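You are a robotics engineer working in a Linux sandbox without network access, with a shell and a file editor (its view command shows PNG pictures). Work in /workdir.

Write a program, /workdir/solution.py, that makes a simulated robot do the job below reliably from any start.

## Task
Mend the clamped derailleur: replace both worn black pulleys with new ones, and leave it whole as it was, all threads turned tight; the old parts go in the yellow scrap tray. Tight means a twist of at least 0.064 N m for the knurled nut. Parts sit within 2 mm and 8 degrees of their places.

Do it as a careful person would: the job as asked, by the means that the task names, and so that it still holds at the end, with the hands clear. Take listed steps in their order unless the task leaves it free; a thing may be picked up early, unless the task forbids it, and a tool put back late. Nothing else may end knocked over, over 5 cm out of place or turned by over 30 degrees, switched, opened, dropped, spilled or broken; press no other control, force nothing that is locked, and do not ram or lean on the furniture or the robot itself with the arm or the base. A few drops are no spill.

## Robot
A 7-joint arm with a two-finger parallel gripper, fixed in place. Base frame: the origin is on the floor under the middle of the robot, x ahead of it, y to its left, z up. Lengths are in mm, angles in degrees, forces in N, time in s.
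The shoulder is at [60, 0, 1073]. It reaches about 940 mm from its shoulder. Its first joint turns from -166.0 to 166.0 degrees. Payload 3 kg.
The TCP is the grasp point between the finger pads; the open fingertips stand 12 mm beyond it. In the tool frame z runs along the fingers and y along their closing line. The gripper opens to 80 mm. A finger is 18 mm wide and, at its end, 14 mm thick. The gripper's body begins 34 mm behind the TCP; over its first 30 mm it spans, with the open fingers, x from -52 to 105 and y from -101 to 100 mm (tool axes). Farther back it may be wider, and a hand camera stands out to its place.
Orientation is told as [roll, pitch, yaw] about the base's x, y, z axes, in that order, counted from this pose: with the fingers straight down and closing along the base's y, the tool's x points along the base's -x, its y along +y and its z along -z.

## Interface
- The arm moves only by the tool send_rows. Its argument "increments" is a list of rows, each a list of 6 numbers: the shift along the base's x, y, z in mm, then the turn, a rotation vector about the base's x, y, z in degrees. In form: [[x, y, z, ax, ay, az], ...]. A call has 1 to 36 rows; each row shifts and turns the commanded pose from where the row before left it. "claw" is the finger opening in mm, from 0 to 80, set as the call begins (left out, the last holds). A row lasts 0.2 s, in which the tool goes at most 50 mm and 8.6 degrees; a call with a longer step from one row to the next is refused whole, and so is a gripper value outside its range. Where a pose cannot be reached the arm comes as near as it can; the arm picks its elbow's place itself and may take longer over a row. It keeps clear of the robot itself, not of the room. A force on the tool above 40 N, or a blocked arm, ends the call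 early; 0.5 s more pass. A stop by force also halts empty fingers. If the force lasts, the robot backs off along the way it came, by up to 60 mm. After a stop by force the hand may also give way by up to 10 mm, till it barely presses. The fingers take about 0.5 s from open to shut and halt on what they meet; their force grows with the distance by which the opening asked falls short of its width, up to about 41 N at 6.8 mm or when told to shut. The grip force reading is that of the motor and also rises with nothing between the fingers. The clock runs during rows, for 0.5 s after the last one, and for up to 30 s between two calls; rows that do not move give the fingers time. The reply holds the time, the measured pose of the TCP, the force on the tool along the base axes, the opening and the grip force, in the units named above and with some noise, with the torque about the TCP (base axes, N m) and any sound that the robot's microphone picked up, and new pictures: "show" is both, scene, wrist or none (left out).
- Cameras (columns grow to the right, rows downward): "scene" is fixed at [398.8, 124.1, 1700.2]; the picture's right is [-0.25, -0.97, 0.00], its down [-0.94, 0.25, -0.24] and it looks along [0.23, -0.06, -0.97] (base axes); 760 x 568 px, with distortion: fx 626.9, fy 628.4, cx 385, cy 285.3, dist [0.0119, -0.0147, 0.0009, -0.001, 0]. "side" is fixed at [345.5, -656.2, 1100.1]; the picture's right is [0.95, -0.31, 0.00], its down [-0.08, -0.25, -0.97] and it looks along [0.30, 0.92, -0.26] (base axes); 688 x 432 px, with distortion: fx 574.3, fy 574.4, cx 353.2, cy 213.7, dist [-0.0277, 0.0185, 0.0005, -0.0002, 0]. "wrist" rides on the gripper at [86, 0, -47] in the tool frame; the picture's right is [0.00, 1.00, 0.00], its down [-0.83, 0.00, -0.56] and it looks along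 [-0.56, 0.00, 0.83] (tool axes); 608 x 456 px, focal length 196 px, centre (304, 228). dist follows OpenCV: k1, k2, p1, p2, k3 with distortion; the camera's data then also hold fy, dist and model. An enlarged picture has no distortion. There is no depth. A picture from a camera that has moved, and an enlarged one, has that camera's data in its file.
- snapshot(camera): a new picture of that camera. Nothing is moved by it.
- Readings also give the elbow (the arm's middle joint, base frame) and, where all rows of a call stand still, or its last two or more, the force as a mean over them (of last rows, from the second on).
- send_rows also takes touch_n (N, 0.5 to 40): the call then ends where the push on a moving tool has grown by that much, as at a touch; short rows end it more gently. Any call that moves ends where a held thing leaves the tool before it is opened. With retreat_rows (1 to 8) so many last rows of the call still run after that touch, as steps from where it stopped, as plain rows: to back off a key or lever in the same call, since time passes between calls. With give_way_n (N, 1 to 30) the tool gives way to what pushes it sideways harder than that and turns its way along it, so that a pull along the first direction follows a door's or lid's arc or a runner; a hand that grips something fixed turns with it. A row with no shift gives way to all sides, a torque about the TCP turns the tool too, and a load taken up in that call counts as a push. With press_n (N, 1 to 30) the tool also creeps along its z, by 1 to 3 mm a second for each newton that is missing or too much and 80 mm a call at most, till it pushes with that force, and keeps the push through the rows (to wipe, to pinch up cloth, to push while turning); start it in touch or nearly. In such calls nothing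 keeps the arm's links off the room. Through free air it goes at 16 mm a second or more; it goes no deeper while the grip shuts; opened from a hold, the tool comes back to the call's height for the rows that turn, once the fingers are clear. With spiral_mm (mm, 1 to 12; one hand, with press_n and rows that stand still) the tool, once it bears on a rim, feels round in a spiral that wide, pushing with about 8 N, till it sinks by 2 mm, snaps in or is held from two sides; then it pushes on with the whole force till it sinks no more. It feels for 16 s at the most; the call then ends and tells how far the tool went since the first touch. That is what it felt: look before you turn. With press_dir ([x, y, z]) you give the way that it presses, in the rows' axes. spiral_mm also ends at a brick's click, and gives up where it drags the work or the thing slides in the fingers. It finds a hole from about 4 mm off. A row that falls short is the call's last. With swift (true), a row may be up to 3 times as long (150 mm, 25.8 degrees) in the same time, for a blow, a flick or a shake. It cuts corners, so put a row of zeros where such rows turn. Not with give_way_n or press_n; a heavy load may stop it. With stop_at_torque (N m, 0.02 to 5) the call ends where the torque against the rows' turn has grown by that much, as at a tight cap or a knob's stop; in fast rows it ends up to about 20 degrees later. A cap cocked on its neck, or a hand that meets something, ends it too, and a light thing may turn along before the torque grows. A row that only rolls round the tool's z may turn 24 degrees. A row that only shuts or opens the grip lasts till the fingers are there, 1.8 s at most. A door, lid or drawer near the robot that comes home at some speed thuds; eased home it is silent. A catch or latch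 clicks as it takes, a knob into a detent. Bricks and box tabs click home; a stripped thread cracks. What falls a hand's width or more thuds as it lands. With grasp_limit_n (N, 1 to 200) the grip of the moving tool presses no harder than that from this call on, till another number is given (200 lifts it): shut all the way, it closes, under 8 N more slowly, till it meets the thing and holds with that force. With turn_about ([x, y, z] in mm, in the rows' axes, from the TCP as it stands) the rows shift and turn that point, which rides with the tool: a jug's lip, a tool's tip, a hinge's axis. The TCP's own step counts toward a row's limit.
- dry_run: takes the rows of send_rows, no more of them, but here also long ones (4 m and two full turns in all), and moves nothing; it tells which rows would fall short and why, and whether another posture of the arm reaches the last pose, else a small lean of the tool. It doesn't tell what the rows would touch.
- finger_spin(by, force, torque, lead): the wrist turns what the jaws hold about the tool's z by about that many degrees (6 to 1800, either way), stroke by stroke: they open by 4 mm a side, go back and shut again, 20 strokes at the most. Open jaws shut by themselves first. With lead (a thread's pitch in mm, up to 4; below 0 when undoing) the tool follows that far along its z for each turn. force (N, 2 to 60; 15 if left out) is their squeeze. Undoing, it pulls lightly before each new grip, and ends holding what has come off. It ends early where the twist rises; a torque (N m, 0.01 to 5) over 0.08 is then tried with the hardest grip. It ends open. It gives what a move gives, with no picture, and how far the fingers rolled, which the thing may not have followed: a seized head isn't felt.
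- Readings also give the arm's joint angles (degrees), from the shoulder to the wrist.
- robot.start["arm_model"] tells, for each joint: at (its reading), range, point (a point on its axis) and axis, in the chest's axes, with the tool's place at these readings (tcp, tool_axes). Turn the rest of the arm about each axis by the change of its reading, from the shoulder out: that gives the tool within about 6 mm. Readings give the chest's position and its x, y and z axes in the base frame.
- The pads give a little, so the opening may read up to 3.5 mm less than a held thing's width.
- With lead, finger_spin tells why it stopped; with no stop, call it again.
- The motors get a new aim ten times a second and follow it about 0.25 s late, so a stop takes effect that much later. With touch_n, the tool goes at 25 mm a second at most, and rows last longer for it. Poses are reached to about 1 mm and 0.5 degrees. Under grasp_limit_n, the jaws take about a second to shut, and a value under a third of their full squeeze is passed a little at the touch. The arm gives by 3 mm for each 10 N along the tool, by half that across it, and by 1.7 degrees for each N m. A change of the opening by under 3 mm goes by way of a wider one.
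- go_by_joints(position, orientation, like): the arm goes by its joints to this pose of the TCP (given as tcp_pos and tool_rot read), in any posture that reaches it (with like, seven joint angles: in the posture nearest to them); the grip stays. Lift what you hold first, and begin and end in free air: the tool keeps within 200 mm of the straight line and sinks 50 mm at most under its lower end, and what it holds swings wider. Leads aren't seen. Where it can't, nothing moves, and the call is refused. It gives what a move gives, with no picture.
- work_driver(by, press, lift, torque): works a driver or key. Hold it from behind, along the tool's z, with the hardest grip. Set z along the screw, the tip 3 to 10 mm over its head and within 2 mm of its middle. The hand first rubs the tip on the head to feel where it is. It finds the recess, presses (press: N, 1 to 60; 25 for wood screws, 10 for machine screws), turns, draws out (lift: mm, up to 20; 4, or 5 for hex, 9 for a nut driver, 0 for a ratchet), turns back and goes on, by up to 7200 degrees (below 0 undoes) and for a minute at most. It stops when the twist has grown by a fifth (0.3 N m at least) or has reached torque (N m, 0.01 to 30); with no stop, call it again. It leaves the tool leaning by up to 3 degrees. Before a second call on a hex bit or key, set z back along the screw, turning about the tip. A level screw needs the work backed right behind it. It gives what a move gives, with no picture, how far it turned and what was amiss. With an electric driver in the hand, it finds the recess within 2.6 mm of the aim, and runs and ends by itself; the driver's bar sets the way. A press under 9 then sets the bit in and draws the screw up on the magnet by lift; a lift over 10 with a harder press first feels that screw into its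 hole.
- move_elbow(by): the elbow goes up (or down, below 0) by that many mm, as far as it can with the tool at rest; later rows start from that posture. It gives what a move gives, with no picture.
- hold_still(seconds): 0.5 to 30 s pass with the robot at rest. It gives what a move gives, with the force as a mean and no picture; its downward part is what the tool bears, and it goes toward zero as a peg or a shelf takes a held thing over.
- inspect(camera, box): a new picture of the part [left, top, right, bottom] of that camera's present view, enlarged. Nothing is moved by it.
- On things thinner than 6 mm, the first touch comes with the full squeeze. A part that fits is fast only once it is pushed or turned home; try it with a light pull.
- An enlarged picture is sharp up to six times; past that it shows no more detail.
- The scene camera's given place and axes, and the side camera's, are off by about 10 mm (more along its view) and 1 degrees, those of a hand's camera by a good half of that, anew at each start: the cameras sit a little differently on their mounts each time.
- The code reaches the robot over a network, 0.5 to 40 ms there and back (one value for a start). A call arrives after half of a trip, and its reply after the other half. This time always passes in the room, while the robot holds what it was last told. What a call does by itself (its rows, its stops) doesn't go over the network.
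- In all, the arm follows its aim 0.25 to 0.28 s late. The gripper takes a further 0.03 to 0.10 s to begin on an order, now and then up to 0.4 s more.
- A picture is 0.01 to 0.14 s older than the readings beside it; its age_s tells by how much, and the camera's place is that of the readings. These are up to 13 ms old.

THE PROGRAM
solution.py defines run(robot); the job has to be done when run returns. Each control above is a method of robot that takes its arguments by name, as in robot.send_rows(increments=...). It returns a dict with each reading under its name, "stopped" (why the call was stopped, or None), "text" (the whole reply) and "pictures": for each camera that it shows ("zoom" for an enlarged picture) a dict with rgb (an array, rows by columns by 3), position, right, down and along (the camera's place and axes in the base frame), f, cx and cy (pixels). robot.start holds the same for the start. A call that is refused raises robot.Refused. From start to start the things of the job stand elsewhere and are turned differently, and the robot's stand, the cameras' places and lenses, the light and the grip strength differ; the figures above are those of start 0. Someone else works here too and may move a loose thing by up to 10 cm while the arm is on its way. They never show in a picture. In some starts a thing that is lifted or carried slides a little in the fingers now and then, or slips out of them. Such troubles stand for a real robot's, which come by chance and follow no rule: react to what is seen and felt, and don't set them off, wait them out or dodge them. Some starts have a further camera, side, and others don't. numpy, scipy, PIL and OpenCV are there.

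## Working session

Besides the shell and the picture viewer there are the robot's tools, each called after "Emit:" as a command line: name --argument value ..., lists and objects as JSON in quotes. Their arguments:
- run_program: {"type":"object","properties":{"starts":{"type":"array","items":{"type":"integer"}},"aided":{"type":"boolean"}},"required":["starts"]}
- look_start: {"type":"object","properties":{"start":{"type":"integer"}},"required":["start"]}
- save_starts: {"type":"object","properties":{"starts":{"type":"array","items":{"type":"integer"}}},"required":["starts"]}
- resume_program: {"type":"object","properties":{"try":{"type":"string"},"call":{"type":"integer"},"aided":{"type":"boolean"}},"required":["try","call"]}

Start 0 reads:
clock: 0.0
tcp_pos: [331.5, 242.1, 1052.4]
tool_rot: [0.0, 0.0, 0.0]
ft_force: [0.3, 0.0, 1.2]
moment: [0.01, -0.01, 0.03]
grip_width: 80.3
grip_force: 0.0
joint angles: [40.8, -31.8, 0.8, 152.6, 0.5, 59.2, 41.3]
elbow: [-14.6, -62.1, 1387.4]
chest position: [-0.2, -0.1, 1073.1]
chest axes: [[1.0, 0.0004, 0.0], [-0.0004, 1.0, 0.0], [0.0, 0.0, 1.0]]
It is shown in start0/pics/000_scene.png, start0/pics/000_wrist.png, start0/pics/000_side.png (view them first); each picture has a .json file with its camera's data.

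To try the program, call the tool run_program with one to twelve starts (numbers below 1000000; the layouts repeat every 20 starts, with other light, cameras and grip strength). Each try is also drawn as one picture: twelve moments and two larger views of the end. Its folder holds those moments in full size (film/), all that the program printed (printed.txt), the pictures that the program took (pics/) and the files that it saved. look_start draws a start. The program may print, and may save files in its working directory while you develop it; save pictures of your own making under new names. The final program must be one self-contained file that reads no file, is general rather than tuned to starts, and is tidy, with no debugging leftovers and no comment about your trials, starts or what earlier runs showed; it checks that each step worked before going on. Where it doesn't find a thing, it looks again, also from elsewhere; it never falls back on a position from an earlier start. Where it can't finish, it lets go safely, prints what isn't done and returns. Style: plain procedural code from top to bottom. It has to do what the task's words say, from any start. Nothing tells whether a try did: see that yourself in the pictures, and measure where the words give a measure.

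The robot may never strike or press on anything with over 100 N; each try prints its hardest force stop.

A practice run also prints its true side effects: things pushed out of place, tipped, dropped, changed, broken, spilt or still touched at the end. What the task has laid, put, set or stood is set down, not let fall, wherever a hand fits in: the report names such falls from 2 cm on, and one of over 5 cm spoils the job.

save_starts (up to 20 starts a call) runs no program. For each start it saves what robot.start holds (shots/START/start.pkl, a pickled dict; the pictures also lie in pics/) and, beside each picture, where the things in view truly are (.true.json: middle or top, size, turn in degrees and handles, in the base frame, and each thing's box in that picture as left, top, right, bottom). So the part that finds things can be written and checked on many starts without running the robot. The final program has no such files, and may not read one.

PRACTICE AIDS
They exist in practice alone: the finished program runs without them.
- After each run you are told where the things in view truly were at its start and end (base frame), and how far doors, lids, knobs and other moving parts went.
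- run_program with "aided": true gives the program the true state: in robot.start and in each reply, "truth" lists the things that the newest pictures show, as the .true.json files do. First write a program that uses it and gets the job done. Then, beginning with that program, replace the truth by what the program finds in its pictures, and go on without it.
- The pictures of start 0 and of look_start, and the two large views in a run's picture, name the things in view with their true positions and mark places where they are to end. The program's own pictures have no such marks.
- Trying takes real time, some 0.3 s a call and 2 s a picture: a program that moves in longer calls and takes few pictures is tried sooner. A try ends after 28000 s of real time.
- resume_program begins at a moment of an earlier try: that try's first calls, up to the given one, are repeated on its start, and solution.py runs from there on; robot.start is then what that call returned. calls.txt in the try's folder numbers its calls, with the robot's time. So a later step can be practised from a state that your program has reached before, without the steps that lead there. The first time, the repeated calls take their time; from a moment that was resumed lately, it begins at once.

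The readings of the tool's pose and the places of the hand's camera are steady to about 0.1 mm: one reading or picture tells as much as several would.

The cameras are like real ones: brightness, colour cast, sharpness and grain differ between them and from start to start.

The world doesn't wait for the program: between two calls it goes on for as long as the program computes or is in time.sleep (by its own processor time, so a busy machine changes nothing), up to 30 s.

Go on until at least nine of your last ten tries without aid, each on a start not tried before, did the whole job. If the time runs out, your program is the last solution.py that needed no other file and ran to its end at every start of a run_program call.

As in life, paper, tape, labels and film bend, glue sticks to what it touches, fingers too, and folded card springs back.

```bash
cd /workdir; ls -laR . | head -50; for f in start0/pics/*.json; do echo $f; cat $f; echo; done; nproc; free -g; python3 -V
```

```text
.:
total 16
drwxr-xr-x  4 agent agent 4096 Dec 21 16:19 .
drwxr-xr-x 22 root  root  4096 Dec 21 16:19 ..
drwxr-xr-x  2 agent agent 4096 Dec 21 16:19 pics
drwxr-xr-x  3 agent agent 4096 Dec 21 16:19 start0

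./pics:
total 8
drwxr-xr-x 2 agent agent 4096 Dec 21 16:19 .
drwxr-xr-x 4 agent agent 4096 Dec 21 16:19 ..

./start0:
total 12
drwxr-xr-x 3 agent agent 4096 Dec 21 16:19 .
drwxr-xr-x 4 agent agent 4096 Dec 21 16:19 ..
drwxr-xr-x 2 agent agent 4096 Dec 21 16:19 pics

./start0/pics:
total 1252
drwxr-xr-x 2 agent agent   4096 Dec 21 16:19 .
drwxr-xr-x 3 agent agent   4096 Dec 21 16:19 ..
-rw-r--r-- 1 agent agent    274 Jan  1  1970 000_scene.json
-rw-r--r-- 1 agent agent 544535 Jan  1  1970 000_scene.png
-rw-r--r-- 1 agent agent    273 Jan  1  1970 000_side.json
-rw-r--r-- 1 agent agent 368210 Jan  1  1970 000_side.png
-rw-r--r-- 1 agent agent    193 Jan  1  1970 000_wrist.json
-rw-r--r-- 1 agent agent 345632 Jan  1  1970 000_wrist.png
start0/pics/000_scene.json
{"position": [398.8, 124.1, 1700.2], "right": [-0.254, -0.9672, 0.0], "down": [-0.9396, 0.2467, -0.2371], "along": [0.2294, -0.0602, -0.9715], "f": 626.9, "cx": 385.0, "cy": 285.3, "fy": 628.4, "dist": [0.0119, -0.0147, 0.0009, -0.001, 0], "model": "radial", "age_s": 0.098}
start0/pics/000_side.json
{"position": [345.5, -656.2, 1100.1], "right": [0.95, -0.3122, 0.0], "down": [-0.081, -0.2466, -0.9657], "along": [0.3015, 0.9175, -0.2595], "f": 574.3, "cx": 353.2, "cy": 213.7, "fy": 574.4, "dist": [-0.0277, 0.0185, 0.0005, -0.0002, 0], "model": "radial", "age_s": 0.121}
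start0/pics/000_wrist.json
{"position": [246.0, 242.5, 1099.9], "right": [-0.0003, 1.0, 0.0002], "down": [0.8281, 0.0001, 0.5607], "along": [0.5607, 0.0003, -0.8281], "f": 195.6, "cx": 304.0, "cy": 228.0, "age_s": 0.101}
2
               total        used        free      shared  buff/cache   available
Mem:               3           0           3           0           0           3
Swap:              0           0           0
Python 3.13.15
```

View /workdir/start0/pics/000_scene.png

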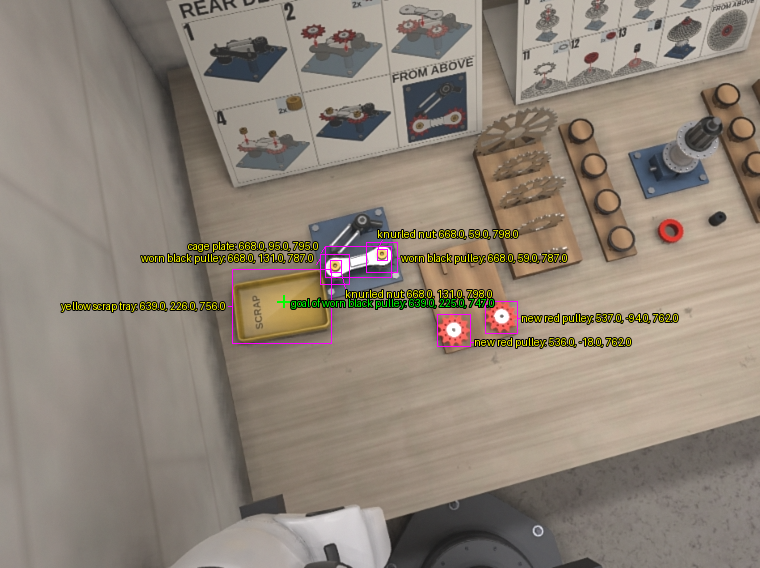

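View /workdir/start0/pics/000_wrist.png

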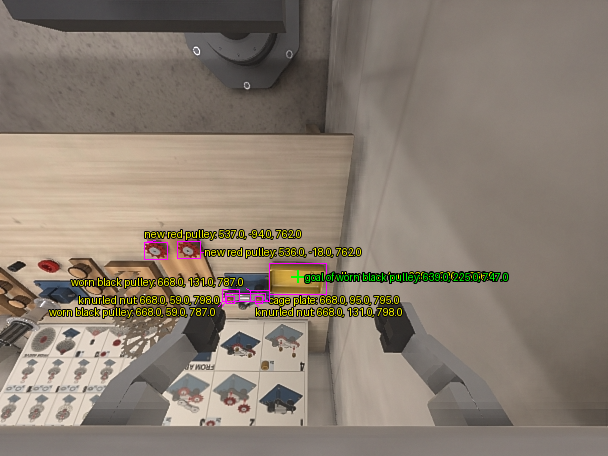

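View /workdir/start0/pics/000_side.png

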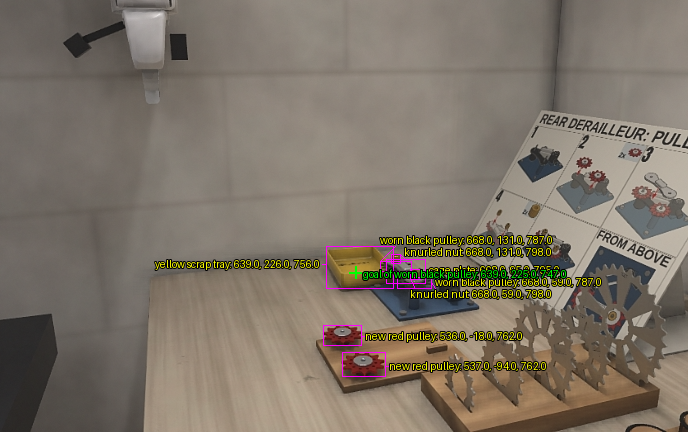

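Emit:
save_starts --starts '[0,1,2,3,4,5,6,7,8,9,10,11,12,13,14,15,16,17,18,19]'

```text
shots/0: start.pkl, pics/000_scene.true.json, pics/000_wrist.true.json, pics/000_side.true.json
shots/1: start.pkl, pics/000_scene.true.json, pics/000_wrist.true.json, pics/000_side.true.json
shots/2: start.pkl, pics/000_scene.true.json, pics/000_wrist.true.json, pics/000_side.true.json
shots/3: start.pkl, pics/000_scene.true.json, pics/000_wrist.true.json, pics/000_side.true.json
shots/4: start.pkl, pics/000_scene.true.json, pics/000_wrist.true.json, pics/000_side.true.json
shots/5: start.pkl, pics/000_scene.true.json, pics/000_wrist.true.json, pics/000_side.true.json
shots/6: start.pkl, pics/000_scene.true.json, pics/000_wrist.true.json, pics/000_side.true.json
shots/7: start.pkl, pics/000_scene.true.json, pics/000_wrist.true.json, pics/000_side.true.json
shots/8: start.pkl, pics/000_scene.true.json, pics/000_wrist.true.json, pics/000_side.true.json
shots/9: start.pkl, pics/000_scene.true.json, pics/000_wrist.true.json, pics/000_side.true.json
shots/10: start.pkl, pics/000_scene.true.json, pics/000_wrist.true.json, pics/000_side.true.json
shots/11: start.pkl, pics/000_scene.true.json, pics/000_wrist.true.json, pics/000_side.true.json
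shots/12: start.pkl, pics/000_scene.true.json, pics/000_wrist.true.json, pics/000_side.true.json
shots/13: start.pkl, pics/000_scene.true.json, pics/000_wrist.true.json, pics/000_side.true.json
shots/14: start.pkl, pics/000_scene.true.json, pics/000_wrist.true.json, pics/000_side.true.json
shots/15: start.pkl, pics/000_scene.true.json, pics/000_wrist.true.json, pics/000_side.true.json
shots/16: start.pkl, pics/000_scene.true.json, pics/000_wrist.true.json, pics/000_side.true.json
shots/17: start.pkl, pics/000_scene.true.json, pics/000_wrist.true.json, pics/000_side.true.json
shots/18: start.pkl, pics/000_scene.true.json, pics/000_wrist.true.json, pics/000_side.true.json
shots/19: start.pkl, pics/000_scene.true.json, pics/000_wrist.true.json, pics/000_side.true.json
```

```bash
cd /workdir; ls -R shots/0; cat shots/0/pics/000_scene.true.json; echo; python3 -c "
import pickle
s=pickle.load(open('shots/0/start.pkl','rb'))
for k,v in s.items():
    if k=='pictures':
        for c,p in v.items():
            print(c,{a:(b if a!='rgb' else b.shape) for a,b in p.items()})
    else: print(k,v)
"
```

```text
shots/0:
pics
start.pkl

shots/0/pics:
000_scene.json
000_scene.png
000_scene.true.json
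000_side.json
000_side.png
000_side.true.json
000_wrist.json
000_wrist.png
000_wrist.true.json
{"time_s": 0.0, "things": [{"name": "cage plate", "centre": [668.0, 95.0, 795.0], "size": [102.0, 30.0, 8.0], "yaw": -90.0, "tilt": 0, "foot_top_z": [791.0, 799.0], "box": [325, 246, 391, 277]}, {"name": "new red pulley", "centre": [536.0, -18.0, 762.0], "size": [49.0, 49.0, 8.0], "yaw": -89.0, "tilt": 0, "foot_top_z": [758.0, 766.0], "box": [437, 314, 470, 346]}, {"name": "new red pulley", "centre": [537.0, -94.0, 762.0], "size": [49.0, 49.0, 8.0], "yaw": -89.0, "tilt": 0, "foot_top_z": [758.0, 766.0], "box": [485, 301, 517, 333]}, {"name": "knurled nut", "centre": [668.0, 131.0, 798.0], "size": [15.0, 15.0, 10.0], "yaw": -90.0, "tilt": 0, "foot_top_z": [793.0, 803.0], "box": [330, 260, 341, 272]}, {"name": "knurled nut", "centre": [668.0, 59.0, 798.0], "size": [15.0, 15.0, 10.0], "yaw": -90.0, "tilt": 0, "foot_top_z": [793.0, 803.0], "box": [377, 249, 387, 260]}, {"name": "worn black pulley", "centre": [668.0, 131.0, 787.0], "size": [49.0, 49.0, 8.0], "yaw": -90.0, "tilt": 0, "foot_top_z": [783.0, 791.0], "box": [320, 254, 349, 284]}, {"name": "worn black pulley", "centre": [668.0, 59.0, 787.0], "size": [49.0, 49.0, 8.0], "yaw": -90.0, "tilt": 0, "foot_top_z": [783.0, 791.0], "box": [366, 242, 397, 272]}, {"name": "yellow scrap tray", "top": [639.0, 225.0, 747.0], "size": [82.0, 132.0], "yaw": -5.0}, {"name": "yellow scrap tray", "centre": [639.0, 226.0, 756.0], "size": [90.0, 140.0, 26.0], "yaw": -5.0, "tilt": 2, "foot_top_z": [740.0, 772.0], "box": [232, 269, 331, 343]}]}
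stopped None
text clock: 0.0
tcp_pos: [331.5, 242.1, 1052.4]
tool_rot: [0.0, 0.0, 0.0]
ft_force: [0.3, 0.0, 1.2]
moment: [0.01, -0.01, 0.03]
grip_width: 80.3
grip_force: 0.0
joint angles: [40.8, -31.8, 0.8, 152.6, 0.5, 59.2, 41.3]
elbow: [-14.6, -62.1, 1387.4]
chest position: [-0.2, -0.1, 1073.1]
chest axes: [[1.0, 0.0004, 0.0], [-0.0004, 1.0, 0.0], [0.0, 0.0, 1.0]]
clock 0.0
tcp_pos [331.5, 242.1, 1052.4]
tool_rot [0.0, 0.0, 0.0]
ft_force [0.3, 0.0, 1.2]
moment [0.01, -0.01, 0.03]
grip_width 80.3
grip_force 0.0
joint angles [40.8, -31.8, 0.8, 152.6, 0.5, 59.2, 41.3]
elbow [-14.6, -62.1, 1387.4]
chest position [-0.2, -0.1, 1073.1]
chest axes [[1.0, 0.0004, 0.0], [-0.0004, 1.0, 0.0], [0.0, 0.0, 1.0]]
scene {'position': array([ 398.8,  124.1, 1700.2]), 'right': array([-0.254 , -0.9672,  0.    ]), 'down': array([-0.9396,  0.2467, -0.2371]), 'along': array([ 0.2294, -0.0602, -0.9715]), 'f': 626.9, 'cx': 385.0, 'cy': 285.3, 'fy': 628.4, 'dist': array([ 0.0119, -0.0147,  0.0009, -0.001 ,  0.    ]), 'model': 'radial', 'age_s': 0.098, 'rgb': (568, 760, 3)}
wrist {'position': array([ 246. ,  242.5, 1099.9]), 'right': array([-3.e-04,  1.e+00,  2.e-04]), 'down': array([8.281e-01, 1.000e-04, 5.607e-01]), 'along': array([ 5.607e-01,  3.000e-04, -8.281e-01]), 'f': 195.6, 'cx': 304.0, 'cy': 228.0, 'age_s': 0.101, 'rgb': (456, 608, 3)}
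side {'position': array([ 345.5, -656.2, 1100.1]), 'right': array([ 0.95  , -0.3122,  0.    ]), 'down': array([-0.081 , -0.2466, -0.9657]), 'along': array([ 0.3015,  0.9175, -0.2595]), 'f': 574.3, 'cx': 353.2, 'cy': 213.7, 'fy': 574.4, 'dist': array([-0.0277,  0.0185,  0.0005, -0.0002,  0.    ]), 'model': 'radial', 'age_s': 0.121, 'rgb': (432, 688, 3)}
arm_model {'at': [40.84, -31.8, 0.83, 152.56, 0.51, 59.23, 41.26], 'range': [[-164.0, 164.0], [-99.0, 99.0], [-164.0, 164.0], [6.0, 174.0], [-164.0, 164.0], [-33.0, 179.0], [-209.0, 119.0]], 'point': [[60.0, 0.0, 0.0], [60.0, 0.0, 0.0], [-66.0, -108.9, 268.6], [-13.7, -62.1, 312.0], [265.5, 183.9, 186.5], [265.5, 183.9, 186.5], [331.6, 242.0, 79.5]], 'axis': [[0.0, 0.0, 1.0], [-0.6539, 0.7566, 0.0], [-0.3987, -0.3446, 0.8499], [-0.6631, 0.7485, -0.0076], [0.6457, 0.5669, -0.5115], [-0.6597, 0.7515, 0.0], [0.0, 0.0001, -1.0]], 'slides': [False, False, False, False, False, False, False], 'tcp': [331.6, 242.0, -20.5], 'tool_axes': [[-1.0, -0.0003, 0.0], [-0.0003, 1.0, 0.0001], [0.0, 0.0001, -1.0]]}
```

```bash
cd /workdir; python3 -c "
from PIL import Image
for part in range(2):
    W=Image.new('RGB',(760*3,568*4))
    for i in range(10):
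        im=Image.open(f'shots/{part*10+i}/pics/000_scene.png')
        W.paste(im,((i%3)*760,(i//3)*568))
    W.save(f'/tmp/m{part}.png')
"
```

```text
(no output)
```

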